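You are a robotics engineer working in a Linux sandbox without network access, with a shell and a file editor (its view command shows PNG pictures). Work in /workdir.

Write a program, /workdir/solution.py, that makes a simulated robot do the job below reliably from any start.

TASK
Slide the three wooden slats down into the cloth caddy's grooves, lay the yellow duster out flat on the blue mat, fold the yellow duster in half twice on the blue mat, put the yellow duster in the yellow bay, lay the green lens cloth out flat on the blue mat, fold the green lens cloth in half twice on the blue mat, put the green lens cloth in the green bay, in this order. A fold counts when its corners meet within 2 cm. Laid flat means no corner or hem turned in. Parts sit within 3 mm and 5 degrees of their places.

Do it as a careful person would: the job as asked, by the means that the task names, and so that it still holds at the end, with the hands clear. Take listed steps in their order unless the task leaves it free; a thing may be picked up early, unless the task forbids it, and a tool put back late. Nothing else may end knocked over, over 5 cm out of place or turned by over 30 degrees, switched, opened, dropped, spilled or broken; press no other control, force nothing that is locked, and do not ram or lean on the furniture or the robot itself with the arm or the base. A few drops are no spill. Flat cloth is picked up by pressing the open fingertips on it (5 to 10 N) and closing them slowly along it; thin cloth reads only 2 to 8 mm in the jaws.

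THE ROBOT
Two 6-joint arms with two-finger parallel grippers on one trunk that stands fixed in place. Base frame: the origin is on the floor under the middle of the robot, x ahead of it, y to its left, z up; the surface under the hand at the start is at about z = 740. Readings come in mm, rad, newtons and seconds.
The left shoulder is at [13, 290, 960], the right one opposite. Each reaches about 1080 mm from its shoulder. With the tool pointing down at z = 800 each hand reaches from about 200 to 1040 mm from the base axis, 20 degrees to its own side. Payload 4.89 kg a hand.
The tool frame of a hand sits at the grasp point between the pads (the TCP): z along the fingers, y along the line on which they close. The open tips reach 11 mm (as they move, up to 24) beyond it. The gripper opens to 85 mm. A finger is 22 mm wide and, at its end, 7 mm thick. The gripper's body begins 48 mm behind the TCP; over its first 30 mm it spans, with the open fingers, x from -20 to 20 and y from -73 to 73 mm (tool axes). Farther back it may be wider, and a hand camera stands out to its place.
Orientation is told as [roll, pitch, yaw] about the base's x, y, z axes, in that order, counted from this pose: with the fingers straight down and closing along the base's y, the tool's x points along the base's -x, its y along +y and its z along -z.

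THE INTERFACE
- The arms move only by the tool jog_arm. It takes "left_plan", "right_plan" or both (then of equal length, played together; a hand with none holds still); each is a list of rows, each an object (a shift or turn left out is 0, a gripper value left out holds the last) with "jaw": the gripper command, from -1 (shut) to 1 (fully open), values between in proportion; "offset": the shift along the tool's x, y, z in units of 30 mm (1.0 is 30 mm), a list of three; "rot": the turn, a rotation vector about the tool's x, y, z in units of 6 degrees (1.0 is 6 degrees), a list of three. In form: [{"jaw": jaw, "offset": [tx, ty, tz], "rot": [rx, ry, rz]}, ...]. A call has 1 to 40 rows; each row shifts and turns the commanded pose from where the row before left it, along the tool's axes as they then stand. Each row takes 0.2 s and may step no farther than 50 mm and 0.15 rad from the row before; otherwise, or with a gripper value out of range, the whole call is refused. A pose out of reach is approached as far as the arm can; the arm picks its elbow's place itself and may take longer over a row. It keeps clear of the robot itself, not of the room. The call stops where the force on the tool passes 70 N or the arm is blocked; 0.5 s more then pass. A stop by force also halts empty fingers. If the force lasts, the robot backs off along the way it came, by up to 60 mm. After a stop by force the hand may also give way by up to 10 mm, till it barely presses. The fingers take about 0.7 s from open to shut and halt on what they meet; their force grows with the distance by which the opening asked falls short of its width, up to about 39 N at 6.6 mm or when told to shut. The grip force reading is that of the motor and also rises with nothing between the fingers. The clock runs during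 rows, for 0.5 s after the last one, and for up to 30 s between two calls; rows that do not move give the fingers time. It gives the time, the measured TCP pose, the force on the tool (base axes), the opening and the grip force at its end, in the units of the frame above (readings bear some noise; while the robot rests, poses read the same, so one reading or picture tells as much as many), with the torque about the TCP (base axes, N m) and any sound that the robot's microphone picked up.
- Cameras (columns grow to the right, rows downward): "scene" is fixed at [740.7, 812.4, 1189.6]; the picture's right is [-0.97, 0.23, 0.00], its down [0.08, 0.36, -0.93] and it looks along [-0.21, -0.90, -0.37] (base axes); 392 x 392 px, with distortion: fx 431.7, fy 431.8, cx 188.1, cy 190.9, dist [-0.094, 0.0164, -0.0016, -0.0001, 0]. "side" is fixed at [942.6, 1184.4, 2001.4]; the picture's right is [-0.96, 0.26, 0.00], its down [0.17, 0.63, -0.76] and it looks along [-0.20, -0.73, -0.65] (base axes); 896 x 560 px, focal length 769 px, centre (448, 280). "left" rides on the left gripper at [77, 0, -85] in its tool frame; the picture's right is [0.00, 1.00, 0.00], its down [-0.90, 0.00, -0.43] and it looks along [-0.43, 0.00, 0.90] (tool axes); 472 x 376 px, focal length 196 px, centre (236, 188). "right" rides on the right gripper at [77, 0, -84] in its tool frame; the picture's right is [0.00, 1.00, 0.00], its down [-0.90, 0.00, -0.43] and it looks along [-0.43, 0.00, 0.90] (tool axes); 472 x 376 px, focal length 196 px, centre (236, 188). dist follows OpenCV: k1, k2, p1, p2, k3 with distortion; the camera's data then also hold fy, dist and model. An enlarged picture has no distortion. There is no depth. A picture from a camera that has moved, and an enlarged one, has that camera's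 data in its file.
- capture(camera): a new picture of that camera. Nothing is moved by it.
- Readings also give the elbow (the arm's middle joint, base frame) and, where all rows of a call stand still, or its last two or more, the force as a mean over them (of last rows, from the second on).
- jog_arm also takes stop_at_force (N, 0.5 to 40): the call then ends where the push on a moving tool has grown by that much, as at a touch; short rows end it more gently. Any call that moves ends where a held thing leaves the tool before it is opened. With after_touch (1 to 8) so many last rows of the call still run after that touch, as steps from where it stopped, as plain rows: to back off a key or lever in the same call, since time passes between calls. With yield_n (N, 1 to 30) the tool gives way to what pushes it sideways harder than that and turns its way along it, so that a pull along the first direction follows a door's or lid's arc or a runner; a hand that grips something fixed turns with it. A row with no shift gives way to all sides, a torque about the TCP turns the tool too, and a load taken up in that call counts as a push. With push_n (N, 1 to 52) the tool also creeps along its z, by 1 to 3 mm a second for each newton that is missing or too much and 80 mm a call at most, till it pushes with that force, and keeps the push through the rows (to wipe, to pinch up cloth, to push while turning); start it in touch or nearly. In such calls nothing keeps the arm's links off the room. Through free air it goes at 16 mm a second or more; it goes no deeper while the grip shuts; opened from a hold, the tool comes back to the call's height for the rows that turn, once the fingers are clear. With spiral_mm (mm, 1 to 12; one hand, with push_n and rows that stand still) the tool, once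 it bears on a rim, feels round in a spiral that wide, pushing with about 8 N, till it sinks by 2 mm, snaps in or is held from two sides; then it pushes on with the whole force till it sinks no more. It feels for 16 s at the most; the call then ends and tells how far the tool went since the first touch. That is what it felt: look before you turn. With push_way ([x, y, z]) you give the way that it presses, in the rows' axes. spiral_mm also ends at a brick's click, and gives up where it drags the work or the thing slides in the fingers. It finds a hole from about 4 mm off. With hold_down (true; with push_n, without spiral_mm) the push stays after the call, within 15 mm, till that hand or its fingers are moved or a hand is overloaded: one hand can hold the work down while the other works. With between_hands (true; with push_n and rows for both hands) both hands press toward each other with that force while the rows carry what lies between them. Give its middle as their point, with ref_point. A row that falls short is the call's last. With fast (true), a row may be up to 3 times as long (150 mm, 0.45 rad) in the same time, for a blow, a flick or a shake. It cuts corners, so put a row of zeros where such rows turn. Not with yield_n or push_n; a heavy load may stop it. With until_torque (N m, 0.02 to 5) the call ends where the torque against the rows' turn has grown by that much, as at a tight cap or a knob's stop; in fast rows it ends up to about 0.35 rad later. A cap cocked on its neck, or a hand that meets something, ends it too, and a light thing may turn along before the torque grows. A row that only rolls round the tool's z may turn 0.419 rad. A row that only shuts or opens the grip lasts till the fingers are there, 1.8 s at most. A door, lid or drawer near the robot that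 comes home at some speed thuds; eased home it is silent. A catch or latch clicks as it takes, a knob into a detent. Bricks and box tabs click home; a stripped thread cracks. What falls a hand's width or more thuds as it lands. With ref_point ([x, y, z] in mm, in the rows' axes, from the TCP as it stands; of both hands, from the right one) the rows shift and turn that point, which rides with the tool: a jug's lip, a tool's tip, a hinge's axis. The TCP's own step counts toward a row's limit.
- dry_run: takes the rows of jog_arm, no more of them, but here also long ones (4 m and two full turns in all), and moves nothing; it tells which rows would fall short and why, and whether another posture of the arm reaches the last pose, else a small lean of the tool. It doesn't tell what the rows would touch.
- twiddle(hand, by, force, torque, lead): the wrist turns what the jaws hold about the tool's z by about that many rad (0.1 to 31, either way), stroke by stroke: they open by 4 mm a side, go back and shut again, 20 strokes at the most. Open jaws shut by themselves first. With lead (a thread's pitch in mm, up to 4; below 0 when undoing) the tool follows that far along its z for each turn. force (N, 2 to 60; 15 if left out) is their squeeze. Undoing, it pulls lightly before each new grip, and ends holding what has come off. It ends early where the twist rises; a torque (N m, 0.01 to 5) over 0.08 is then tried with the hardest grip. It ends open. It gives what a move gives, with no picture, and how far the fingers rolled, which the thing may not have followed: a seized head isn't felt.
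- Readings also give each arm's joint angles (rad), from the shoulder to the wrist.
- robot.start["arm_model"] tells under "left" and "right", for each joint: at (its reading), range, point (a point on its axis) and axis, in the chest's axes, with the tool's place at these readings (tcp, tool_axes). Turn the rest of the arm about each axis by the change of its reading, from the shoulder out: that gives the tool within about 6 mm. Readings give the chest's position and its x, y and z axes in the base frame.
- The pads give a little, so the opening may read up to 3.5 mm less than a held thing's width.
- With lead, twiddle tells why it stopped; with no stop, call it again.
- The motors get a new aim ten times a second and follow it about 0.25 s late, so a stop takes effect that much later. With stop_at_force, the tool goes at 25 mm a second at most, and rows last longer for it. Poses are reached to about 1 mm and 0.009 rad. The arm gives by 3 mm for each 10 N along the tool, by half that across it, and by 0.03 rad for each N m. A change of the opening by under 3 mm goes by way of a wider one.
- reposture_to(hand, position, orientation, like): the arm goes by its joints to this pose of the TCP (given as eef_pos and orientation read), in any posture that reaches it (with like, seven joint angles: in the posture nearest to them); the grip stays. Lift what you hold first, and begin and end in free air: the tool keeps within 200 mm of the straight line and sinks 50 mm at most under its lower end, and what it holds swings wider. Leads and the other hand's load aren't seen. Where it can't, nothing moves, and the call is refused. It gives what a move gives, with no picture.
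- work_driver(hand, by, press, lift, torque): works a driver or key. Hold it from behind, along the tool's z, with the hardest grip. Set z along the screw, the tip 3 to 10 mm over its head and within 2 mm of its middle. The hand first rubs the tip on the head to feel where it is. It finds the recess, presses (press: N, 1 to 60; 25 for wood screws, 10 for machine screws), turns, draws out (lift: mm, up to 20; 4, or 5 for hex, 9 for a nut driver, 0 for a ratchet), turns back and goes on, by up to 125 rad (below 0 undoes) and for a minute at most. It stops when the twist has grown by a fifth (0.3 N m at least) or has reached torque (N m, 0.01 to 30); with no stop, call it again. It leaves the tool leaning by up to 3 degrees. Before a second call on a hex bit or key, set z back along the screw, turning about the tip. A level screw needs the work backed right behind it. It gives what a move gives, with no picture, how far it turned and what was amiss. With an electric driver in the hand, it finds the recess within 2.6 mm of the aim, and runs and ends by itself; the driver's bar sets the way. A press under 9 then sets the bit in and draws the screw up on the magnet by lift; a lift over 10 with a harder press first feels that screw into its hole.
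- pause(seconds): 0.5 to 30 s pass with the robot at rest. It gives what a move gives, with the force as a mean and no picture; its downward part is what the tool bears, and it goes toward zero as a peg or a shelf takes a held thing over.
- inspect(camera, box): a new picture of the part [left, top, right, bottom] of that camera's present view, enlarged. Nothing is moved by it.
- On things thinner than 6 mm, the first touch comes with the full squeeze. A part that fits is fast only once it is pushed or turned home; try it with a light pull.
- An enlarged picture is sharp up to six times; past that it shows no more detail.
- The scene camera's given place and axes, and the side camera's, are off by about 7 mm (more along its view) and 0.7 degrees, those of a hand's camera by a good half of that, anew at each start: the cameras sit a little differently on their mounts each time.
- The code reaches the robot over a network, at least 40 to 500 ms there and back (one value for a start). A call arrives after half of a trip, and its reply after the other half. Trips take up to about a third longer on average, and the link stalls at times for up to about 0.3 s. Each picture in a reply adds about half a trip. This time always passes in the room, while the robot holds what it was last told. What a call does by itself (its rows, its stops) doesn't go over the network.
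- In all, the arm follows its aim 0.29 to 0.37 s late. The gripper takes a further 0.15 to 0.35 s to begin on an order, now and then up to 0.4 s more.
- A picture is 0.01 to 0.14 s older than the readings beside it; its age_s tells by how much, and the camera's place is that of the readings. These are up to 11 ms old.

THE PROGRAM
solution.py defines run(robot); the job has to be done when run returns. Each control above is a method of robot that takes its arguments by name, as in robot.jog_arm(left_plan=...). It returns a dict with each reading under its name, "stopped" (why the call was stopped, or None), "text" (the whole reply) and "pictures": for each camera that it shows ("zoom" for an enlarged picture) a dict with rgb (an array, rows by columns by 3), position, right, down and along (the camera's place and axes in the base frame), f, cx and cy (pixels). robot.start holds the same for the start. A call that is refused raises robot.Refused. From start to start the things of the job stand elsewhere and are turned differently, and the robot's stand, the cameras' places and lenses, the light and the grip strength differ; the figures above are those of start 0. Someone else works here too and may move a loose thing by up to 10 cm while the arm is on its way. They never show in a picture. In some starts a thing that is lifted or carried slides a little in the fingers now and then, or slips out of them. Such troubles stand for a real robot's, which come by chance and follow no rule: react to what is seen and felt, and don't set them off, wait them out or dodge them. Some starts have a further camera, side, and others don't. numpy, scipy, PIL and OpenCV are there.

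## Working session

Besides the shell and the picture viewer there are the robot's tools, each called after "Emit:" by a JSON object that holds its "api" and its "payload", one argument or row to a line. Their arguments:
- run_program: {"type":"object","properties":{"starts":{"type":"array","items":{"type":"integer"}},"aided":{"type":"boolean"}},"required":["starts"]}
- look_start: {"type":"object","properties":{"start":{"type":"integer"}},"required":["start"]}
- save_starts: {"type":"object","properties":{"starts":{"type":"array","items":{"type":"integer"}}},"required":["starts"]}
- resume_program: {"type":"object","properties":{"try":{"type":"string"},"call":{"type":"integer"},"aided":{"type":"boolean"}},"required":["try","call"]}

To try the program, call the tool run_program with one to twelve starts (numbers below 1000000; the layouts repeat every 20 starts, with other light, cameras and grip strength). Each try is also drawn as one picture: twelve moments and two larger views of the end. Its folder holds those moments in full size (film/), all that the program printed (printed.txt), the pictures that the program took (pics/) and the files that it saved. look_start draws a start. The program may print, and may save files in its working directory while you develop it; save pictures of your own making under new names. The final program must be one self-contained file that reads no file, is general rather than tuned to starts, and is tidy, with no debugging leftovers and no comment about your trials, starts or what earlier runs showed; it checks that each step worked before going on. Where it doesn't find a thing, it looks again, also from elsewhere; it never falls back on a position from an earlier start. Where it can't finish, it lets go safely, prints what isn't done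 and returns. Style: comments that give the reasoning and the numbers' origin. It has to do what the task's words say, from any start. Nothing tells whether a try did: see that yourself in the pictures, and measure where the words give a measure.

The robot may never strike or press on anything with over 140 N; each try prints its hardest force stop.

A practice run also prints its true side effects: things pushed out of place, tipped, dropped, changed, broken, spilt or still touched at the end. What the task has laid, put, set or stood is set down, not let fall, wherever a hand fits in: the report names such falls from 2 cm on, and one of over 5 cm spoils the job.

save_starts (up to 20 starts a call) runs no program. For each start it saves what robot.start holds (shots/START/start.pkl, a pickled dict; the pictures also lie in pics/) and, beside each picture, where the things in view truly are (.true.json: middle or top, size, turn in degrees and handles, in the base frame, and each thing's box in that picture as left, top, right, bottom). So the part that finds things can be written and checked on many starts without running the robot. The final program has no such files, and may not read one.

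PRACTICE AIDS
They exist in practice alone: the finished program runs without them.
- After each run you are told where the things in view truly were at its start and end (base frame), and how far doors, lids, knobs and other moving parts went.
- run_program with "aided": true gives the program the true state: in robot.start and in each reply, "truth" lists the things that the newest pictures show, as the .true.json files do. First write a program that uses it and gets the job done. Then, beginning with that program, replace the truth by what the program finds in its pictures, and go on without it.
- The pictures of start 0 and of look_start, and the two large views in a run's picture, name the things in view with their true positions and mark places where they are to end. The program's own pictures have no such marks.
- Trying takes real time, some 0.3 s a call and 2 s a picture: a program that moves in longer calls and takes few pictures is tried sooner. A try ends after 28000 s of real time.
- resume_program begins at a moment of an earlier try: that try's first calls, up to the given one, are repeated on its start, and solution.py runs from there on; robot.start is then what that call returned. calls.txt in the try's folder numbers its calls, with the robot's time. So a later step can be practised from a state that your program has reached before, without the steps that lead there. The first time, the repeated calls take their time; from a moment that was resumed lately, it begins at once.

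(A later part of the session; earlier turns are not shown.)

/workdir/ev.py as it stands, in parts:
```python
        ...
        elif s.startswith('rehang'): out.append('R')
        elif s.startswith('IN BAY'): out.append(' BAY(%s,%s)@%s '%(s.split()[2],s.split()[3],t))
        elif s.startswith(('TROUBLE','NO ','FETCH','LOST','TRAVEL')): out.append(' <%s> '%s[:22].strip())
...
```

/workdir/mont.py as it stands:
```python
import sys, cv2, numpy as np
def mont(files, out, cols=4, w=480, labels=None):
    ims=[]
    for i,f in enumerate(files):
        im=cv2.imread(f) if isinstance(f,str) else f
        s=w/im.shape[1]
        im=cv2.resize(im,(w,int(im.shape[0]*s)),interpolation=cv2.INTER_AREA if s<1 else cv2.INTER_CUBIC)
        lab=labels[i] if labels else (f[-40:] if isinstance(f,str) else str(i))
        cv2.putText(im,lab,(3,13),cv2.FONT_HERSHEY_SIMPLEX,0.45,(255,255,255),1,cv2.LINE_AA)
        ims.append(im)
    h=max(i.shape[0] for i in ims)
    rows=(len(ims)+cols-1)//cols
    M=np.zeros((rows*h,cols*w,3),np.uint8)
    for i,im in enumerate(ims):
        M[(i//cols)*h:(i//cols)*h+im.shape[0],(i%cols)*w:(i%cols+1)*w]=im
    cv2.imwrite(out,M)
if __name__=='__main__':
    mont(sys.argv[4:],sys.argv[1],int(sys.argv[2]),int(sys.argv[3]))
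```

Emit:
{"api": "run_program", "payload": {
  "starts": [172,173,174,175,176,177,178,179,180,181,182,183],
  "aided": true
}}

```text
start 172: the program ran to its end; ended at 1401 s after 576 calls; force stops 0; side effects: none; picture: runs/034_start172/film.png
truly, at the start (base frame, mm): cloth caddy middle [435.0, -200.0, 760.0], turned -90.0 degrees; caddy slat middle [285.0, 35.0, 763.0], turned 94.0 degrees; caddy slat middle [549.0, 11.0, 763.0], turned -114.0 degrees; caddy slat middle [419.0, 45.0, 763.0], turned -109.0 degrees; yellow duster middle [354.0, 263.0, 754.0]; blue mat top [470.0, 100.0, 740.0], turned 90.0 degrees; yellow bay top [341.0, -200.0, 744.0], turned 0.0 degrees; green lens cloth middle [392.0, -437.0, 756.0]; green bay top [529.0, -200.0, 744.0], turned 0.0 degrees
truly, at the end (base frame, mm): cloth caddy middle [433.0, -197.0, 760.0], turned -90.0 degrees; caddy slat middle [245.0, -197.0, 767.0], turned -90.0 degrees; caddy slat middle [621.0, -197.0, 767.0], turned 90.0 degrees; caddy slat middle [434.0, -197.0, 767.0], turned 90.0 degrees; yellow duster middle [527.0, 160.0, 746.0]; blue mat top [470.0, 100.0, 740.0], turned 90.0 degrees; yellow bay top [339.0, -197.0, 744.0], turned 0.0 degrees; green lens cloth middle [392.0, -437.0, 756.0]; green bay top [527.0, -197.0, 744.0], turned 0.0 degrees
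Done: the slats
EXC TimeoutError('time cap')

start 173: the program ran to its end; ended at 1402 s after 694 calls; force stops 0; side effects: none; picture: runs/034_start173/film.png
truly, at the start (base frame, mm): cloth caddy middle [635.0, -200.0, 760.0], turned -90.0 degrees; caddy slat middle [465.0, 28.0, 763.0], turned -93.0 degrees; caddy slat middle [629.0, 1.0, 763.0], turned -83.0 degrees; caddy slat middle [535.0, 79.0, 763.0], turned -100.0 degrees; yellow duster middle [555.0, 265.0, 755.0]; blue mat top [670.0, 100.0, 740.0], turned 90.0 degrees; yellow bay top [541.0, -200.0, 744.0], turned 0.0 degrees; green lens cloth middle [592.0, -437.0, 756.0]; green bay top [729.0, -200.0, 744.0], turned 0.0 degrees
truly, at the end (base frame, mm): cloth caddy middle [632.0, -196.0, 760.0], turned -90.0 degrees; caddy slat middle [632.0, -197.0, 767.0], turned -90.0 degrees; caddy slat middle [444.0, -197.0, 767.0], turned -90.0 degrees; caddy slat middle [820.0, -196.0, 767.0], turned 90.0 degrees; yellow duster middle [593.0, 121.0, 744.0]; blue mat top [670.0, 100.0, 740.0], turned 90.0 degrees; yellow bay top [538.0, -197.0, 744.0], turned 0.0 degrees; green lens cloth middle [592.0, -437.0, 756.0]; green bay top [726.0, -196.0, 744.0], turned 0.0 degrees
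Done: the slats
EXC TimeoutError('time cap')

start 174: the program ran to its end; ended at 1401 s after 727 calls; force stops 0; side effects: none; picture: runs/034_start174/film.png
truly, at the start (base frame, mm): cloth caddy middle [535.0, -200.0, 760.0], turned -90.0 degrees; caddy slat middle [462.0, -59.0, 763.0], turned -11.0 degrees; caddy slat middle [495.0, 155.0, 763.0], turned -93.0 degrees; caddy slat middle [610.0, 99.0, 763.0], turned 47.0 degrees; yellow duster middle [453.0, 265.0, 756.0]; blue mat top [570.0, 100.0, 740.0], turned 90.0 degrees; yellow bay top [441.0, -200.0, 744.0], turned 0.0 degrees; green lens cloth middle [492.0, -437.0, 756.0]; green bay top [629.0, -200.0, 744.0], turned 0.0 degrees
truly, at the end (base frame, mm): cloth caddy middle [534.0, -199.0, 760.0], turned -90.0 degrees; caddy slat middle [722.0, -200.0, 767.0], turned -90.0 degrees; caddy slat middle [534.0, -200.0, 767.0], turned 90.0 degrees; caddy slat middle [346.0, -199.0, 767.0], turned 90.0 degrees; yellow duster middle [441.0, -198.0, 749.0]; blue mat top [570.0, 100.0, 740.0], turned 90.0 degrees; yellow bay top [440.0, -199.0, 744.0], turned 0.0 degrees; green lens cloth middle [567.0, 121.0, 742.0]; green bay top [628.0, -200.0, 744.0], turned 0.0 degrees
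Done: the slats
Done: the yellow duster
EXC TimeoutError('time cap')

start 175: the program ran to its end; ended at 1404 s after 645 calls; force stops 0; side effects: none; picture: runs/034_start175/film.png
truly, at the start (base frame, mm): cloth caddy middle [635.0, -200.0, 760.0], turned -90.0 degrees; caddy slat middle [742.0, 47.0, 763.0], turned 98.0 degrees; caddy slat middle [484.0, 100.0, 763.0], turned 109.0 degrees; caddy slat middle [630.0, 61.0, 763.0], turned -84.0 degrees; yellow duster middle [554.0, 263.0, 754.0]; blue mat top [670.0, 100.0, 740.0], turned 90.0 degrees; yellow bay top [541.0, -200.0, 744.0], turned 0.0 degrees; green lens cloth middle [592.0, -437.0, 756.0]; green bay top [729.0, -200.0, 744.0], turned 0.0 degrees
truly, at the end (base frame, mm): cloth caddy middle [635.0, -197.0, 760.0], turned -90.0 degrees; caddy slat middle [823.0, -198.0, 767.0], turned 90.0 degrees; caddy slat middle [635.0, -197.0, 767.0], turned 90.0 degrees; caddy slat middle [447.0, -197.0, 767.0], turned -90.0 degrees; yellow duster middle [608.0, 128.0, 744.0]; blue mat top [670.0, 100.0, 740.0], turned 90.0 degrees; yellow bay top [541.0, -197.0, 744.0], turned 0.0 degrees; green lens cloth middle [592.0, -437.0, 756.0]; green bay top [729.0, -197.0, 744.0], turned 0.0 degrees; red t-shirt middle [756.0, 581.0, 774.0]
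Done: the slats
EXC TimeoutError('time cap')

start 176: the program ran to its end; ended at 1404 s after 730 calls; force stops 0; side effects: yellow wiper is still touched; picture: runs/034_start176/film.png
truly, at the start (base frame, mm): cloth caddy middle [648.0, -171.0, 760.0], turned -90.0 degrees; caddy slat middle [546.0, 68.0, 763.0], turned -101.0 degrees; caddy slat middle [785.0, -13.0, 763.0], turned 172.0 degrees; caddy slat middle [697.0, 109.0, 763.0], turned 52.0 degrees; yellow duster middle [554.0, 263.0, 754.0]; blue mat top [670.0, 100.0, 740.0], turned 90.0 degrees; yellow bay top [554.0, -171.0, 744.0], turned 0.0 degrees; green lens cloth middle [592.0, -436.0, 756.0]; green bay top [742.0, -170.0, 744.0], turned 0.0 degrees
truly, at the end (base frame, mm): cloth caddy middle [650.0, -166.0, 760.0], turned -90.0 degrees; caddy slat middle [838.0, -167.0, 767.0], turned 90.0 degrees; caddy slat middle [462.0, -167.0, 767.0], turned 90.0 degrees; caddy slat middle [650.0, -166.0, 767.0], turned -90.0 degrees; yellow duster middle [551.0, 154.0, 746.0]; blue mat top [670.0, 100.0, 740.0], turned 90.0 degrees; yellow bay top [556.0, -166.0, 744.0], turned 0.0 degrees; green lens cloth middle [592.0, -436.0, 756.0]; green bay top [744.0, -166.0, 744.0], turned 0.0 degrees; red t-shirt middle [756.0, 582.0, 774.0]
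Done: the slats
EXC TimeoutError('time cap')

start 177: the program ran to its end; ended at 758 s after 368 calls; force stops 0; side effects: none; picture: runs/034_start177/film.png
truly, at the start (base frame, mm): cloth caddy middle [452.0, -163.0, 760.0], turned -89.0 degrees; caddy slat middle [340.0, 86.0, 763.0], turned -90.0 degrees; caddy slat middle [421.0, 128.0, 763.0], turned 117.0 degrees; caddy slat middle [571.0, 24.0, 763.0], turned -26.0 degrees; yellow duster middle [355.0, 267.0, 759.0]; blue mat top [470.0, 100.0, 740.0], turned 90.0 degrees; yellow bay top [358.0, -165.0, 744.0], turned 1.0 degrees; green lens cloth middle [392.0, -437.0, 756.0]; green bay top [546.0, -161.0, 744.0], turned 1.0 degrees
truly, at the end (base frame, mm): cloth caddy middle [452.0, -160.0, 760.0], turned -89.0 degrees; caddy slat middle [264.0, -163.0, 767.0], turned 91.0 degrees; caddy slat middle [453.0, -160.0, 767.0], turned 91.0 degrees; caddy slat middle [640.0, -155.0, 767.0], turned -89.0 degrees; yellow duster middle [354.0, -156.0, 749.0]; blue mat top [470.0, 100.0, 740.0], turned 90.0 degrees; yellow bay top [358.0, -162.0, 744.0], turned 1.0 degrees; green lens cloth middle [549.0, -149.0, 748.0]; green bay top [546.0, -157.0, 744.0], turned 1.0 degrees; red t-shirt middle [556.0, 581.0, 774.0]
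Done: the slats
Done: the yellow duster
Done: the green lens cloth

start 178: the program ran to its end; ended at 1401 s after 622 calls; force stops 0; side effects: none; picture: runs/034_start178/film.png
truly, at the start (base frame, mm): cloth caddy middle [565.0, -237.0, 760.0], turned -88.0 degrees; caddy slat middle [463.0, -9.0, 763.0], turned -53.0 degrees; caddy slat middle [578.0, 35.0, 763.0], turned -81.0 degrees; caddy slat middle [702.0, -34.0, 763.0], turned -48.0 degrees; yellow duster middle [504.0, 213.0, 754.0]; blue mat top [620.0, 50.0, 740.0], turned 90.0 degrees; yellow bay top [471.0, -240.0, 744.0], turned 2.0 degrees; green lens cloth middle [542.0, -486.0, 756.0]; green bay top [659.0, -234.0, 744.0], turned 2.0 degrees
truly, at the end (base frame, mm): cloth caddy middle [565.0, -234.0, 760.0], turned -88.0 degrees; caddy slat middle [565.0, -235.0, 767.0], turned -88.0 degrees; caddy slat middle [377.0, -240.0, 767.0], turned -88.0 degrees; caddy slat middle [753.0, -229.0, 767.0], turned -88.0 degrees; yellow duster middle [564.0, 93.0, 743.0]; blue mat top [620.0, 50.0, 740.0], turned 90.0 degrees; yellow bay top [471.0, -237.0, 744.0], turned 2.0 degrees; green lens cloth middle [542.0, -486.0, 756.0]; green bay top [659.0, -231.0, 744.0], turned 2.0 degrees
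Done: the slats
EXC TimeoutError('time cap')

start 179: the program ran to its end; ended at 1401 s after 643 calls; force stops 0; side effects: yellow wiper is still touched; picture: runs/034_start179/film.png
truly, at the start (base frame, mm): cloth caddy middle [435.0, -250.0, 760.0], turned -90.0 degrees; caddy slat middle [303.0, 49.0, 763.0], turned 48.0 degrees; caddy slat middle [403.0, -38.0, 763.0], turned -82.0 degrees; caddy slat middle [496.0, -25.0, 763.0], turned -73.0 degrees; yellow duster middle [356.0, 213.0, 755.0]; blue mat top [470.0, 50.0, 740.0], turned 90.0 degrees; yellow bay top [341.0, -250.0, 744.0], turned 0.0 degrees; green lens cloth middle [392.0, -487.0, 756.0]; green bay top [529.0, -250.0, 744.0], turned 0.0 degrees
truly, at the end (base frame, mm): cloth caddy middle [434.0, -246.0, 760.0], turned -90.0 degrees; caddy slat middle [434.0, -247.0, 767.0], turned -90.0 degrees; caddy slat middle [246.0, -245.0, 767.0], turned -90.0 degrees; caddy slat middle [622.0, -248.0, 767.0], turned -90.0 degrees; yellow duster middle [537.0, 77.0, 743.0]; blue mat top [470.0, 50.0, 740.0], turned 90.0 degrees; yellow bay top [340.0, -246.0, 744.0], turned 0.0 degrees; green lens cloth middle [392.0, -487.0, 756.0]; green bay top [528.0, -247.0, 744.0], turned 0.0 degrees; red t-shirt middle [556.0, 531.0, 774.0]
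Done: the slats
EXC TimeoutError('time cap')

start 180: the program ran to its end; ended at 1402 s after 631 calls; force stops 0; side effects: green wiper is still touched; picture: runs/034_start180/film.png
truly, at the start (base frame, mm): cloth caddy middle [635.0, -200.0, 760.0], turned -90.0 degrees; caddy slat middle [497.0, 8.0, 763.0], turned -134.0 degrees; caddy slat middle [701.0, 105.0, 763.0], turned 88.0 degrees; caddy slat middle [633.0, 29.0, 763.0], turned 88.0 degrees; yellow duster middle [554.0, 263.0, 754.0]; blue mat top [670.0, 100.0, 740.0], turned 90.0 degrees; yellow bay top [541.0, -200.0, 744.0], turned 0.0 degrees; green lens cloth middle [592.0, -437.0, 756.0]; green bay top [729.0, -200.0, 744.0], turned 0.0 degrees
truly, at the end (base frame, mm): cloth caddy middle [637.0, -199.0, 760.0], turned -90.0 degrees; caddy slat middle [825.0, -199.0, 767.0], turned 90.0 degrees; caddy slat middle [637.0, -199.0, 767.0], turned 90.0 degrees; caddy slat middle [448.0, -199.0, 767.0], turned 90.0 degrees; yellow duster middle [545.0, -189.0, 748.0]; blue mat top [670.0, 100.0, 740.0], turned 90.0 degrees; yellow bay top [543.0, -199.0, 744.0], turned 0.0 degrees; green lens cloth middle [594.0, 135.0, 742.0]; green bay top [731.0, -199.0, 744.0], turned 0.0 degrees; red t-shirt middle [756.0, 581.0, 774.0]
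Done: the slats
Done: the yellow duster
EXC TimeoutError('time cap')

start 181: the program ran to its end; ended at 1402 s after 589 calls; force stops 0; side effects: yellow wiper is still touched; picture: runs/034_start181/film.png
truly, at the start (base frame, mm): cloth caddy middle [675.0, -200.0, 760.0], turned -91.0 degrees; caddy slat middle [531.0, 82.0, 763.0], turned -120.0 degrees; caddy slat middle [659.0, 37.0, 763.0], turned -116.0 degrees; caddy slat middle [820.0, 39.0, 763.0], turned -131.0 degrees; yellow duster middle [605.0, 215.0, 756.0]; blue mat top [720.0, 50.0, 740.0], turned 90.0 degrees; yellow bay top [581.0, -199.0, 744.0], turned -1.0 degrees; green lens cloth middle [642.0, -486.0, 756.0]; green bay top [769.0, -201.0, 744.0], turned -1.0 degrees
truly, at the end (base frame, mm): cloth caddy middle [676.0, -196.0, 760.0], turned -91.0 degrees; caddy slat middle [677.0, -196.0, 767.0], turned 89.0 degrees; caddy slat middle [864.0, -199.0, 767.0], turned 89.0 degrees; caddy slat middle [489.0, -193.0, 767.0], turned 89.0 degrees; yellow duster middle [766.0, 118.0, 751.0]; blue mat top [720.0, 50.0, 740.0], turned 90.0 degrees; yellow bay top [582.0, -195.0, 744.0], turned -1.0 degrees; green lens cloth middle [642.0, -486.0, 756.0]; green bay top [770.0, -197.0, 744.0], turned -1.0 degrees; red t-shirt middle [806.0, 532.0, 774.0]
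Done: the slats
EXC TimeoutError('time cap')

start 182: the program ran to its end; ended at 1401 s after 703 calls; force stops 0; side effects: none; picture: runs/034_start182/film.png
truly, at the start (base frame, mm): cloth caddy middle [540.0, -180.0, 760.0], turned -89.0 degrees; caddy slat middle [426.0, 74.0, 763.0], turned -88.0 degrees; caddy slat middle [481.0, 123.0, 763.0], turned 89.0 degrees; caddy slat middle [565.0, 75.0, 763.0], turned 111.0 degrees; yellow duster middle [454.0, 266.0, 756.0]; blue mat top [570.0, 100.0, 740.0], turned 90.0 degrees; yellow bay top [446.0, -182.0, 744.0], turned 1.0 degrees; green lens cloth middle [492.0, -437.0, 756.0]; green bay top [634.0, -179.0, 744.0], turned 1.0 degrees
truly, at the end (base frame, mm): cloth caddy middle [543.0, -177.0, 760.0], turned -89.0 degrees; caddy slat middle [731.0, -175.0, 767.0], turned 91.0 degrees; caddy slat middle [356.0, -180.0, 767.0], turned -89.0 degrees; caddy slat middle [544.0, -177.0, 767.0], turned 91.0 degrees; yellow duster middle [581.0, 153.0, 743.0]; blue mat top [570.0, 100.0, 740.0], turned 90.0 degrees; yellow bay top [449.0, -178.0, 744.0], turned 1.0 degrees; green lens cloth middle [492.0, -437.0, 756.0]; green bay top [637.0, -175.0, 744.0], turned 1.0 degrees
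Done: the slats
EXC TimeoutError('time cap')

start 183: the program ran to its end; ended at 1400 s after 699 calls; force stops 0; side effects: none; picture: runs/034_start183/film.png
truly, at the start (base frame, mm): cloth caddy middle [460.0, -223.0, 760.0], turned -89.0 degrees; caddy slat middle [342.0, 32.0, 763.0], turned 82.0 degrees; caddy slat middle [452.0, 9.0, 763.0], turned -101.0 degrees; caddy slat middle [613.0, -10.0, 763.0], turned -82.0 degrees; yellow duster middle [404.0, 213.0, 754.0]; blue mat top [520.0, 50.0, 740.0], turned 90.0 degrees; yellow bay top [366.0, -225.0, 744.0], turned 1.0 degrees; green lens cloth middle [442.0, -487.0, 756.0]; green bay top [554.0, -222.0, 744.0], turned 1.0 degrees
truly, at the end (base frame, mm): cloth caddy middle [464.0, -224.0, 760.0], turned -89.0 degrees; caddy slat middle [464.0, -225.0, 767.0], turned -89.0 degrees; caddy slat middle [652.0, -221.0, 767.0], turned 91.0 degrees; caddy slat middle [276.0, -227.0, 767.0], turned -89.0 degrees; yellow duster middle [555.0, 126.0, 743.0]; blue mat top [520.0, 50.0, 740.0], turned 90.0 degrees; yellow bay top [370.0, -225.0, 744.0], turned 1.0 degrees; green lens cloth middle [442.0, -487.0, 756.0]; green bay top [558.0, -223.0, 744.0], turned 1.0 degrees; red t-shirt middle [606.0, 531.0, 774.0]
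Done: the slats
EXC TimeoutError('time cap')
```

```bash
cd /workdir; sed -i "s/' BAY(%s,%s)@%s '%(s.split()\[2\],s.split()\[3\],t)/' BAY(%s,%s,%s)@%s '%(*s.split()[2:5],t)/" ev.py; python3 ev.py 034
```

```text
034_start172 
   [171]35|86|v74^8v74|100 FLAT | F1:6 |(4.1) F2:32 OPEN |54|98 FLAT | F1:2 |(3.6) F2:55 OPEN x27|26|36|50|69|92|v71^32v72|98^1499^10100 FLAT | F1:5 |(4.4) F2:23 OPEN |51|95^1199|v74^12v74|99 FLAT | F1:10 |(4.1) F2:42 OPEN |57|63
034_start173 
   [227]35|73|98 FLAT | F1:12 |(3.7) F2:44 OPEN |49|95|v80|99^1299 FLAT | F1:4 |(5.4) F2:53 OPEN |53|50|49|95^2097^2498x98^1199^1999|99^19100 FLAT | F1:6 |(4.4) F2:47 OPEN |60|97^1697x97^997^1097|99^1099 FLAT | F1:4 |(3.4) F2:12 ! BAY(8,1.01,282)@1264  <FETCH True> !42|65|88|
034_start174 
   [216]36|72|93^2995|v80|99~100 FLAT | F1:6 |(3.9) F2:11 ! BAY(-16,0.95,0)@489 
   [494]27! <TRAVEL STOPPED a pose> 40|68|98^1098|v75^10v75|97~99 FLAT | F1:4 |(6.9) F2:52 OPEN |56|96|v80^11v80|99 FLAT | F1:3 |(4.6) F2:21 OPEN |50|55|55|55|54!44|53|55|92|v82^12v82|96^14
034_start175 
   [139]35|91|v77| <LOST> 55|69|85|98^899 FLAT | F1:3 |(4.4) F2:37 OPEN |48x47|99 FLAT | F1:6 |(5.8) F2:28 OPEN x26|26|31x31|72|98^1098 FLAT | F1:33 OPEN |94~93|v79|98~99 FLAT | F1:13 |(6.5) F2:40 OPEN |27|46x46|53|96^1797|v73^15v73
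034_start176 
   [134]36|80|97^3497|v76|99|v78^20v82|100^20101|v76|96^1099^19100~100|v83^17v85x83|84x86|99^23100|v83|100^9100^16101 FLAT | F1:6 |(3.9) F2:52 OPEN |53|99|v74^17v77|97~99 FLAT | F1:41 OPEN |97|v84|98~|v80|94|v76|98 FLAT | F1:13 |(10.0) F2:138 OPEN x30|
034_start177 
   [146]39|86|99^999|v75^10v75|98 FLAT | F1:5 |(4.0) F2:10 ! BAY(-6,1.0,56)@442 
   [449]27!46|68|97|v83x82|100 FLAT | F1:4 |(4.3) F2:16 ! BAY(-10,1.06,2)@754 
034_start178 
   [142]35|87|100 FLAT | F1:9 |(3.7) F2:60 OPEN x27|27|28|26!37x36|49|46|99 FLAT | F1:4 |(3.7) F2:47 OPEN |48|99^13100|v82^11v83|100 FLAT | F1:6 |(4.2) F2:30 OPEN |49|51|50|51!43|78|92|v79^13v80|93^996^15
034_start179 
   [147]37| <LOST> 37|75|92^1492|v72^10v73|100 FLAT | F1:4 |(3.8) F2:54 OPEN |48|99 FLAT | F1:6 |(3.9) F2:32 OPEN |52|88|v80^17v83|99^1099|v77^10v78|98~99 FLAT | F1:3 |(3.7) F2:48 OPEN |56|87|v82|98^998 FLAT | F1:9 OPEN |94~93|v78|96~98|v78|94|
034_start180 
   [144]35|79|93|v84|99 FLAT | F1:4 |(4.4) F2:134 OPEN |22|36|36|40x39!74x73|80|86|94^1395^3396|v76^23v80x79|99^1399 FLAT | F1:4 |(3.6) F2:7 ! BAY(-4,0.99,7)@1024 
   [1031]27!38|42!36!35!46|79|96^2197|v77^19v78|
034_start181 
   [170]33|88|v78|100 FLAT | F1:7 |(3.6) F2:50 OPEN |47x48|98|v78|98^998^998 FLAT | F1:41 OPEN |92|v82|96|v76|96^898^14100|v84|99~99 FLAT | F1:7 |(4.2) F2:64 OPEN |55|94x95^2299 FLAT | F1:6 |(3.7) F2:51 OPEN x27|32x33|
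034_start182 
   [148]36|75|98~99 FLAT | F1:23 OPEN |88|v77|97^1099|v79^9v79|95^1599|v80|98^10100|v83|99 FLAT | F1:7 |(4.1) F2:46 OPEN |50|83|83|62|80x81|88|v82^17v82|98|v79^12v79| <LOST> 56|75|93^893^2794|v82^11v82|98^1299^1299|
034_start183 
   [165]35|79|99 FLAT | F1:8 |(6.9) F2:28 OPEN x25|31|52|96^2297|v77^18v79|100 FLAT | F1:10 |(4.4) F2:26 OPEN |50|95^1296~99 FLAT | F1:10 |(3.9) F2:29 OPEN |45|51|91|v78^26v80|96^1599^1199 FLAT | F1:4 |(3.5) F2:28 OPEN |47|44|47|57|99 FLAT | F1:11 |(4.5) F2:54 OPEN |52|95^23
```

```bash
cd /workdir && cat > f2.py <<'E'
import sys,glob,re,cv2,numpy as np
from mont import mont
ims=[];labs=[]
for d in sorted(glob.glob('runs/%s*'%sys.argv[1])):
    L=[l for l in open(d+'/log.txt') if l.startswith('#')]
    for i,l in enumerate(L):
        if 'folded 2' in l and ' pic ' in L[i-1]:
            p=int(L[i-1].split()[2]); im=cv2.imread(d+'/o%02d.png'%p)[80:320,80:320]
            pin=[x for x in L[:i] if 'pinched' in x][-1]
            ims.append(im); labs.append('%s/%d m%s %s'%(d[-3:],p,l.split()[-1],pin.split('] [')[-1][:-2]))
print(len(ims))
mont(ims,'v/m.png',8,210,labs)
E
python3 f2.py 034; grep -h "folded 2" runs/034*/log.txt | cut -c1-140
```

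```text
35
#t=399 folded 2 [137.6 152.3 136.7 136. ] [ 2.8  2.3 10.8  1.1] [1.  9.2 3.3 1.5] 3 6 0 miss 32
#t=561 folded 2 [135.2 162.2 146.7 132.4] [ 3.   3.1 27.1  0.7] [ 1.6 17.7 18.5  1.8] 2 10 288 miss 55
#t=1029 folded 2 [143.  146.3 136.2 136.7] [ 1.6  8.  10.   1.5] [1.5 6.2 4.9 1.1] 5 5 3 miss 23
#t=1310 folded 2 [140.  157.1 141.  140.2] [ 9.2  4.1 25.3  1. ] [ 6.7 16.  18.   4.3] 5 7 299 miss 42
#t=379 folded 2 [156.1 146.  132.1 133.4] [ 2.2 22.   0.7  6.5] [13.  17.3  2.   1.4] 2 10 6 miss 44
#t=610 folded 2 [137.5 160.  148.2 136.5] [ 2.4  9.4 27.3  1. ] [ 5.2 18.5 23.   2.6] 3 11 76 miss 53
#t=962 folded 2 [136.7 160.  138.  136.8] [ 1.5  1.3 23.5  1.9] [ 1.  13.9 17.   2.2] 3 8 99 miss 47
#t=1231 folded 2 [142.2 138.2 136.6 138.2] [1.2 6.6 2.5 8.2] [1.4 4.9 2.3 4.1] 2 2 0 miss 12
#t=458 folded 2 [138.9 141.4 138.7 133.1] [4.4 3.7 6.8 0.9] [2.3 2.  1.8 1.6] 2 3 173 miss 11
#t=780 folded 2 [137.  158.7 149.8 134.8] [ 3.5  5.4 28.5  0.3] [ 2.4 20.3 23.6  3.7] 6 13 49 miss 52
#t=982 folded 2 [137.2 139.9 136.5 126.3] [1.2 3.4 3.1 1.5] [2.4 1.1 1.3 1.2] 1 6 90 miss 21
#t=488 folded 2 [135.6 153.2 144.4 137.8] [ 1.8  2.5 16.   7. ] [1.  7.3 7.8 1.1] 2 5 61 miss 37
#t=663 folded 2 [137.7 133.8 149.7 132.3] [2.3 2.8 6.4 7.2] [1.3 1.2 5.2 2.4] 2 3 0 miss 28
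#t=1142 folded 2 [140.8 155.9 141.7 129.2] [ 2.5  6.8 20.8  5.6] [ 1.4 12.2 18.   2.7] 4 7 92 miss 40
#t=870 folded 2 [136.1 160.1 147.9 134.1] [ 1.   1.5 25.4  0.9] [ 1.3 17.8 16.8  1. ] 2 10 17 miss 52
#t=1354 folded 2 [135.7 191.5 178.3 142.7] [ 8.3  2.2 58.5  0.8] [ 4.4 48.7 50.7  5.5] 2 22 407 miss 138
#t=408 folded 2 [135.6 140.9 138.4 136.9] [2.5 2.  4.6 3.7] [1.9 1.6 1.7 2.4] 2 2 0 miss 10
#t=718 folded 2 [140.6 143.5 132.4 136.9] [3.3 4.4 4.2 3.5] [1.3 1.5 1.  1.3] 1 5 0 miss 16
#t=300 folded 2 [138.7 162.7 151.  138.8] [11.3  1.6 27.2  0.2] [ 5.5 24.5 18.3  6.4] 1 11 119 miss 60
#t=720 folded 2 [136.5 160.1 137.9 138.2] [ 4.2  2.7 13.5  2. ] [ 3.3 11.2  5.8  2.1] 2 5 204 miss 47
#t=983 folded 2 [134.4 151.4 137.5 139.2] [1.9 2.3 8.7 4.5] [1.1 5.5 2.  1.8] 3 4 11 miss 30
#t=444 folded 2 [136.7 162.6 144.2 133.1] [ 1.4  1.6 27.6  2.4] [ 1.2 18.  21.4  2.3] 3 10 45 miss 54
#t=588 folded 2 [140.4 144.  122.5 136.7] [3.3 5.7 1.4 1.1] [2.2 7.4 1.  2.6] 8 7 129 miss 32
#t=957 folded 2 [135.2 158.9 145.5 133.4] [ 1.8  0.9 22.9  2. ] [ 1.4 13.7 20.3  1.5] 3 10 20 miss 48
#t=371 folded 2 [ 73.4 137.5 132.5 159.3] [21.4  2.   1.8  2.7] [17.2  2.  14.2 21.2] 14 22 42 miss 134
#t=989 folded 2 [134.6 137.8 136.  139.2] [2.6 2.5 1.8 1.5] [1.5 2.1 1.9 1.1] 2 2 0 miss 7
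#t=370 folded 2 [137.7 159.4 146.5 135. ] [ 1.8  2.4 21.5  1.7] [ 1.9 12.2 19.4  1.2] 5 10 15 miss 50
#t=1034 folded 2 [136.5 166.9 145.9 132.9] [ 3.3  3.  26.6  1.5] [ 1.9 16.7 20.8  1.9] 4 11 215 miss 64
#t=1242 folded 2 [136.2 160.7 144.5 135.3] [ 3.8  2.8 24.4  1. ] [ 2.1 16.8 15.7  2.2] 3 9 162 miss 51
#t=729 folded 2 [132.1 154.5 150.4 133.9] [ 1.9  1.6 18.   1.8] [ 1.2 15.3  9.2  1.4] 1 10 39 miss 46
#t=314 folded 2 [129.1 148.2 132.3 133.8] [2.5 2.5 8.7 6.5] [2.  5.8 3.2 2.4] 2 5 72 miss 28
#t=619 folded 2 [139.3 133.8 148.4 131.5] [6.  4.9 8.8 6.4] [5.4 3.6 4.1 0.9] 4 6 660 miss 26
#t=791 folded 2 [135.2 150.8 139.9 138.3] [ 2.7  2.  12.7  1. ] [ 1.3 10.8  4.9  1.1] 2 5 0 miss 29
#t=1079 folded 2 [136.5 150.5 139.3 136.7] [1.  3.4 8.2 2.4] [1.7 7.6 1.9 1. ] 2 3 16 miss 28
#t=1319 folded 2 [131.3 138.3 160.8 148.5] [12.3  1.5  1.2 33.2] [ 8.1  4.7 30.1 24.4] 10 15 2382 miss 54
```

View /workdir/v/m.png

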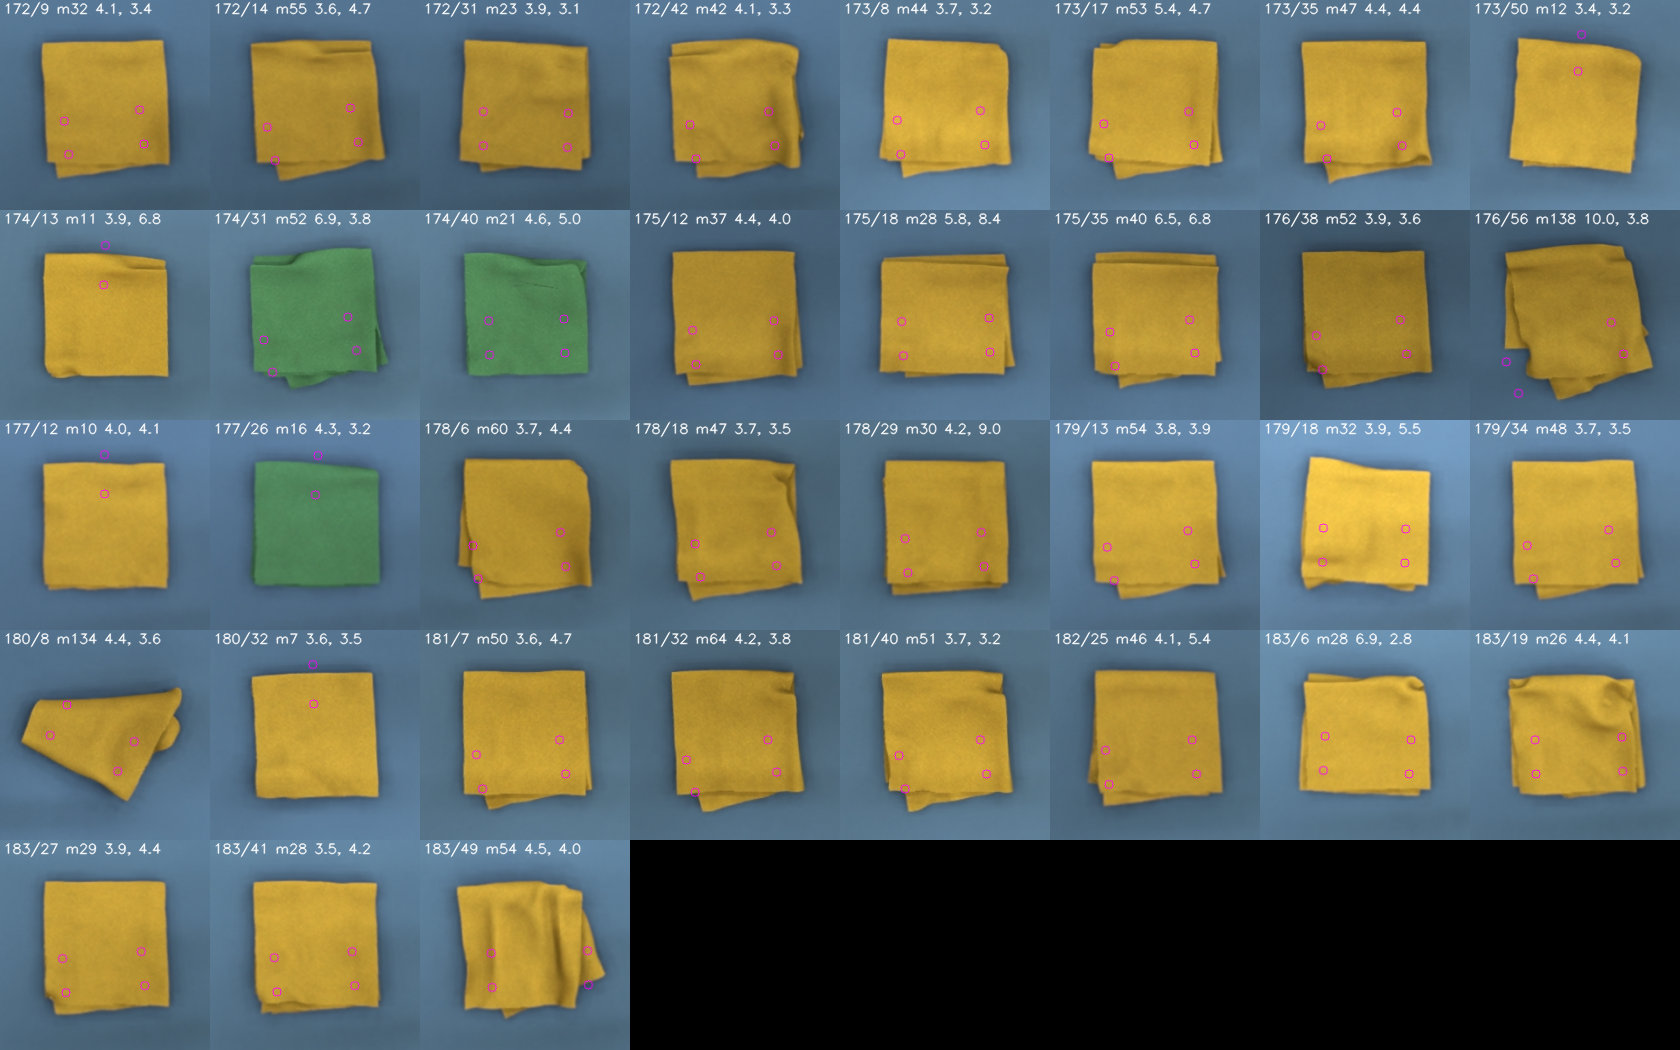

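```bash
cd /workdir && for f in $(ls -d runs/0*/ | awk -F_ '!s[$1]++'); do echo $f $(grep -c LEDGE $f/solution.py); done | awk '$2>0'; grep -n -B1 -A3 LEDGE runs/030_start140/solution.py | cut -c1-170 | head -40;  grep -n -A2 LEDGE runs/029_start120/solution.py | cut -c1-170 | head -50; cat src/exp16.py
```

```text
runs/028_start100/ 2
runs/029_start120/ 2
1962:LEDGE = 9.0
1963-MEET = 18.0                         # of the 20 mm within which corners must meet; the rest is the look's error
1964-
--
2035:            hold = hold.but(middle=hold.middle - at(lower * LEDGE / 2, 0))
2036-        note("fold", open_end, hold.angle, hold.twist, hold.lean, path[-1].angle, ahead)  #dev
2037-        if not self.take(outline, nips, hold, path):
def run(robot):
    arms = Arms(robot); site = Site(arms); site.locate()
    n = start_number(); w = SlatWork(site)
    views = site.all_views(); sl = find_slats(views, site.mat, site.caddy, 3)
    note('slats', [(s.middle[:2], round(math.degrees(s.angle)), round(s.covered, 2)) for s in sl], 'fallen', find_fallen_slat(views, sl, site))
    mode = {0: 'mat', 3: 'entry', 5: 'bay', 6: 'rim', 7: 'beside', 8: 'cloth'}.get(n % 20)
    count = [0]; insert = w.insert
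    def dropping(held, k):
        count[0] += 1
        if not mode or count[0] != (1 if mode in ('beside', 'cloth') else 2): return insert(held, k)
        pose = w.entry_pose(held, k, 3, RIM_Z + 25, RIM_TIP); c = site.caddy
        if mode == 'mat': pose = Pose(at(w.free_place(), 830), pose.axes @ turn([0.6, 0, 0]))
        if mode == 'entry': pose = pose.moved(at(c.along * 8, 0))
        if mode == 'bay': pose = Pose(at(c.bay(YELLOW), 850), pose.axes @ turn([0, 0, 0.6]) @ turn([0.5, 0, 0]))
        if mode == 'rim': pose = Pose(pose.p + at(c.across * np.sign(c.across[1]) * 110 + c.along * 50, 10), pose.axes)
        if mode == 'beside': pose = Pose(arms.aim['right'].p + (-50, 0, 10), arms.aim['right'].axes @ turn([0, 0, 0.3]))
        if mode == 'cloth':
            y = ClothWork(site, YELLOW); g = WHOLE_TABLE
            m = (g.classes(views, TABLE_Z + 8) == YELLOW) & (c.distance(g.points(0)) > 0) & (site.mat.room(g.points(0)) > 0)
            pose = Pose(at(g.box(g.blobs(opened(m, 5), 3000)[0])[0], 850), pose.axes @ turn([0.3, 0, 0]))
        arms.travel({'right': pose}, over=CARRY_Z); arms.jaws({'right': 50.0}); note('DROPPED', mode)
        arms.move({'right': arms.aim['right'].raised(50)})
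        return False
    w.insert = dropping
    w.run()
    arms.clear_hands()
    print('slats done')
run = guarded(run)
```

```bash
cd /workdir && sed -n 2020,2075p runs/029_start120/solution.py | cut -c1-170; python3 ev.py 028 | cut -c1-200; python3 ev.py 029 | cut -c1-200; grep -E "^#" runs/031_start162/log.txt | tail -8 | cut -c1-160; ls runs/031_start162 | tail -8
```

```text
        share = np.mean(view.classes_at(points) == self.colour)
        keepview(view, points.reshape(-1, 3), "%.2f o%.1f" % (share, self.arms.opening(hand)))  #dev
        note("lying", round(share, 2))  #dev
        return abs(wrap(self.hold.twist[hand])) > math.pi / 2 or share < 0.6

    def fold(self, outline, quad, open_end=None):
        """Pinches the cloth along the line of the fold and lifts it: the halves hang down face to face with
        their corners together, and are laid down as one. No hem is gripped, so none gets turned in.
        Tells whether it was laid down; the half that leads ends underneath."""
        plan = next(self.fold_plans(outline, quad, open_end), None)
        if plan is None:
            note("NO FOLD PLAN")  #dev
            return False
        nips, hold, path, ahead, lower = plan
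        if not open_end:
            hold = hold.but(middle=hold.middle - at(lower * LEDGE / 2, 0))
        note("fold", open_end, hold.angle, hold.twist, hold.lean, path[-1].angle, ahead)  #dev
        if not self.take(outline, nips, hold, path):
            return False
        if open_end and not self.lower_layer_came(max(nips, key=lambda h: nips[h].inward @ self.ahead), open_end[0]):
            self.smooth_out()
            return False
        self.go(path[:2], speed=110)
        self.go(path[2:], speed=100)
        note("LOST") if not self.holding() else None  #dev
        self.near, self.ahead = self.spot, ahead
        self.arms.jaws(dict.fromkeys(nips, 14.0))
        self.go([self.hold.at_height(20), self.hold.at_height(60).but(pitch=0.0)], speed=70)
        return True

    def open_out(self, outline, quad):
        """Undoes a poor fold: a light pinch well inside the loose corners takes the top layer alone."""
        k = quad.hem_toward(-self.ahead)
        nips = [Nip(tip + 25 * along + 58 * quad.inward[k], quad.inward[k], force=5.0) for tip, along in quad.ends(k)]
        note("OPEN OUT")  #dev
        self.hang_and_lay(outline, [(nips, CLOTH_SIDE - 40), (nips[:1], 1.3 * CLOTH_SIDE)])

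    def fold_twice(self, outline, quad):
        """Folds the flat cloth. Returns the look at the packet, or None if it must be laid out again."""
        if not self.fold(outline, quad):
            self.fold_misses += 1
            if self.fold_misses % 3 == 0:
                self.turn_over(*self.look(), False)
            return None
        outline, quad = self.look()
        # Leaning, a fingertip stands on the ledge with its corner; flat, it must be well inside.
        for open_end in ((HALF_FINGER + 3, 0.3), (22.0, None), (HALF_FINGER + 2, 0.3)):
            if not is_folded(quad, 1):
                break
            laid = self.fold(outline, quad, open_end)
            outline, quad = self.look()
            if laid:
                if is_folded(quad, 2):
                    return outline, quad
                break
        self.open_out(outline, quad)
028_start100  <TRAVEL STOPPED a pose>  <TRAVEL STOPPED a pose>  <TRAVEL STOPPED a pose> 
028_start101 
028_start102 
028_start103 
028_start104 
028_start105 
028_start106 
028_start107 
028_start108 
028_start110 
028_start117 
028_start119 
#t=778 pic 23 TRUE d[122 136 264 270 286 306] z[12  1  4  6] top 28.0
#t=778 folded 1 [134.6 271.5 134.6 271.5] [ 3.   3.1 16.7  0.2] [ 1.4 15.3  9.1  2.2] 9 2 miss 4
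#t=778 TRIAL (24, 'doze', 38, 10, 0) False
#t=778 fold (24, 'doze', 38, 10, 0) 0.8096935472262112 {'right': -1.3384863669884486, 'left': 0.23230995980644797} {'right': 0.17, 'left': 0.17} 0.0 [-1. -0.]
#t=792 pinched ['right', 'left'] [2.0, 7.5] [2.0, 4.7]
#t=793 lying 0.09 2.0
#t=812 pic 25 TRUE d[121 127 134 134 175 190] z[14 14  1  4] top 42.0
#t=812 folded 2 [132.2 133.4 134.9 136.1] [ 1.2  7.3  3.  14.3] [ 8.4  1.3 13.4  6.3] 3 1 miss 11
o21.png
o22.png
o23.png
o24_v.png
o25.png
pics
printed.txt
solution.pyTraceback (most recent call last):
  File "/workdir/ev.py", line 9, in <module>
    w=s.split(); out.append(('v' if w[1]=='down' else '')+'%d'%round(100*float(w[2])))
                                                                         ~~~~~^^^^^^
ValueError: could not convert string to float: 'up'
```

```bash
cd /workdir && python3 - <<'E'
import glob,cv2,numpy as np
from mont import mont
ims=[];labs=[]
for b in ('034','030'):
  n=0
  for d in sorted(glob.glob('runs/%s*'%b)):
    L=[l for l in open(d+'/log.txt') if l.startswith('#')]
    fs=sorted(glob.glob(d+'/o*_v.png'),key=lambda f:int(f.split('/o')[-1].split('_')[0])); k=0
    for i,l in enumerate(L):
        if ' lying' in l:
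            nxt=[x for x in L[i:] if 'folded' in x]
            if nxt and n<(14 if b=='034' else 14) and (k<2):
                ims.append(cv2.imread(fs[k])[70:290,116:356]); labs.append('%s F%s:%s o%s'%(d[-3:],nxt[0].split()[2],nxt[0].split()[-1],l.split()[-1])); n+=1
            k+=1
mont(ims,'v/m.png',7,240,labs)
E
```

```text
(no output)
```

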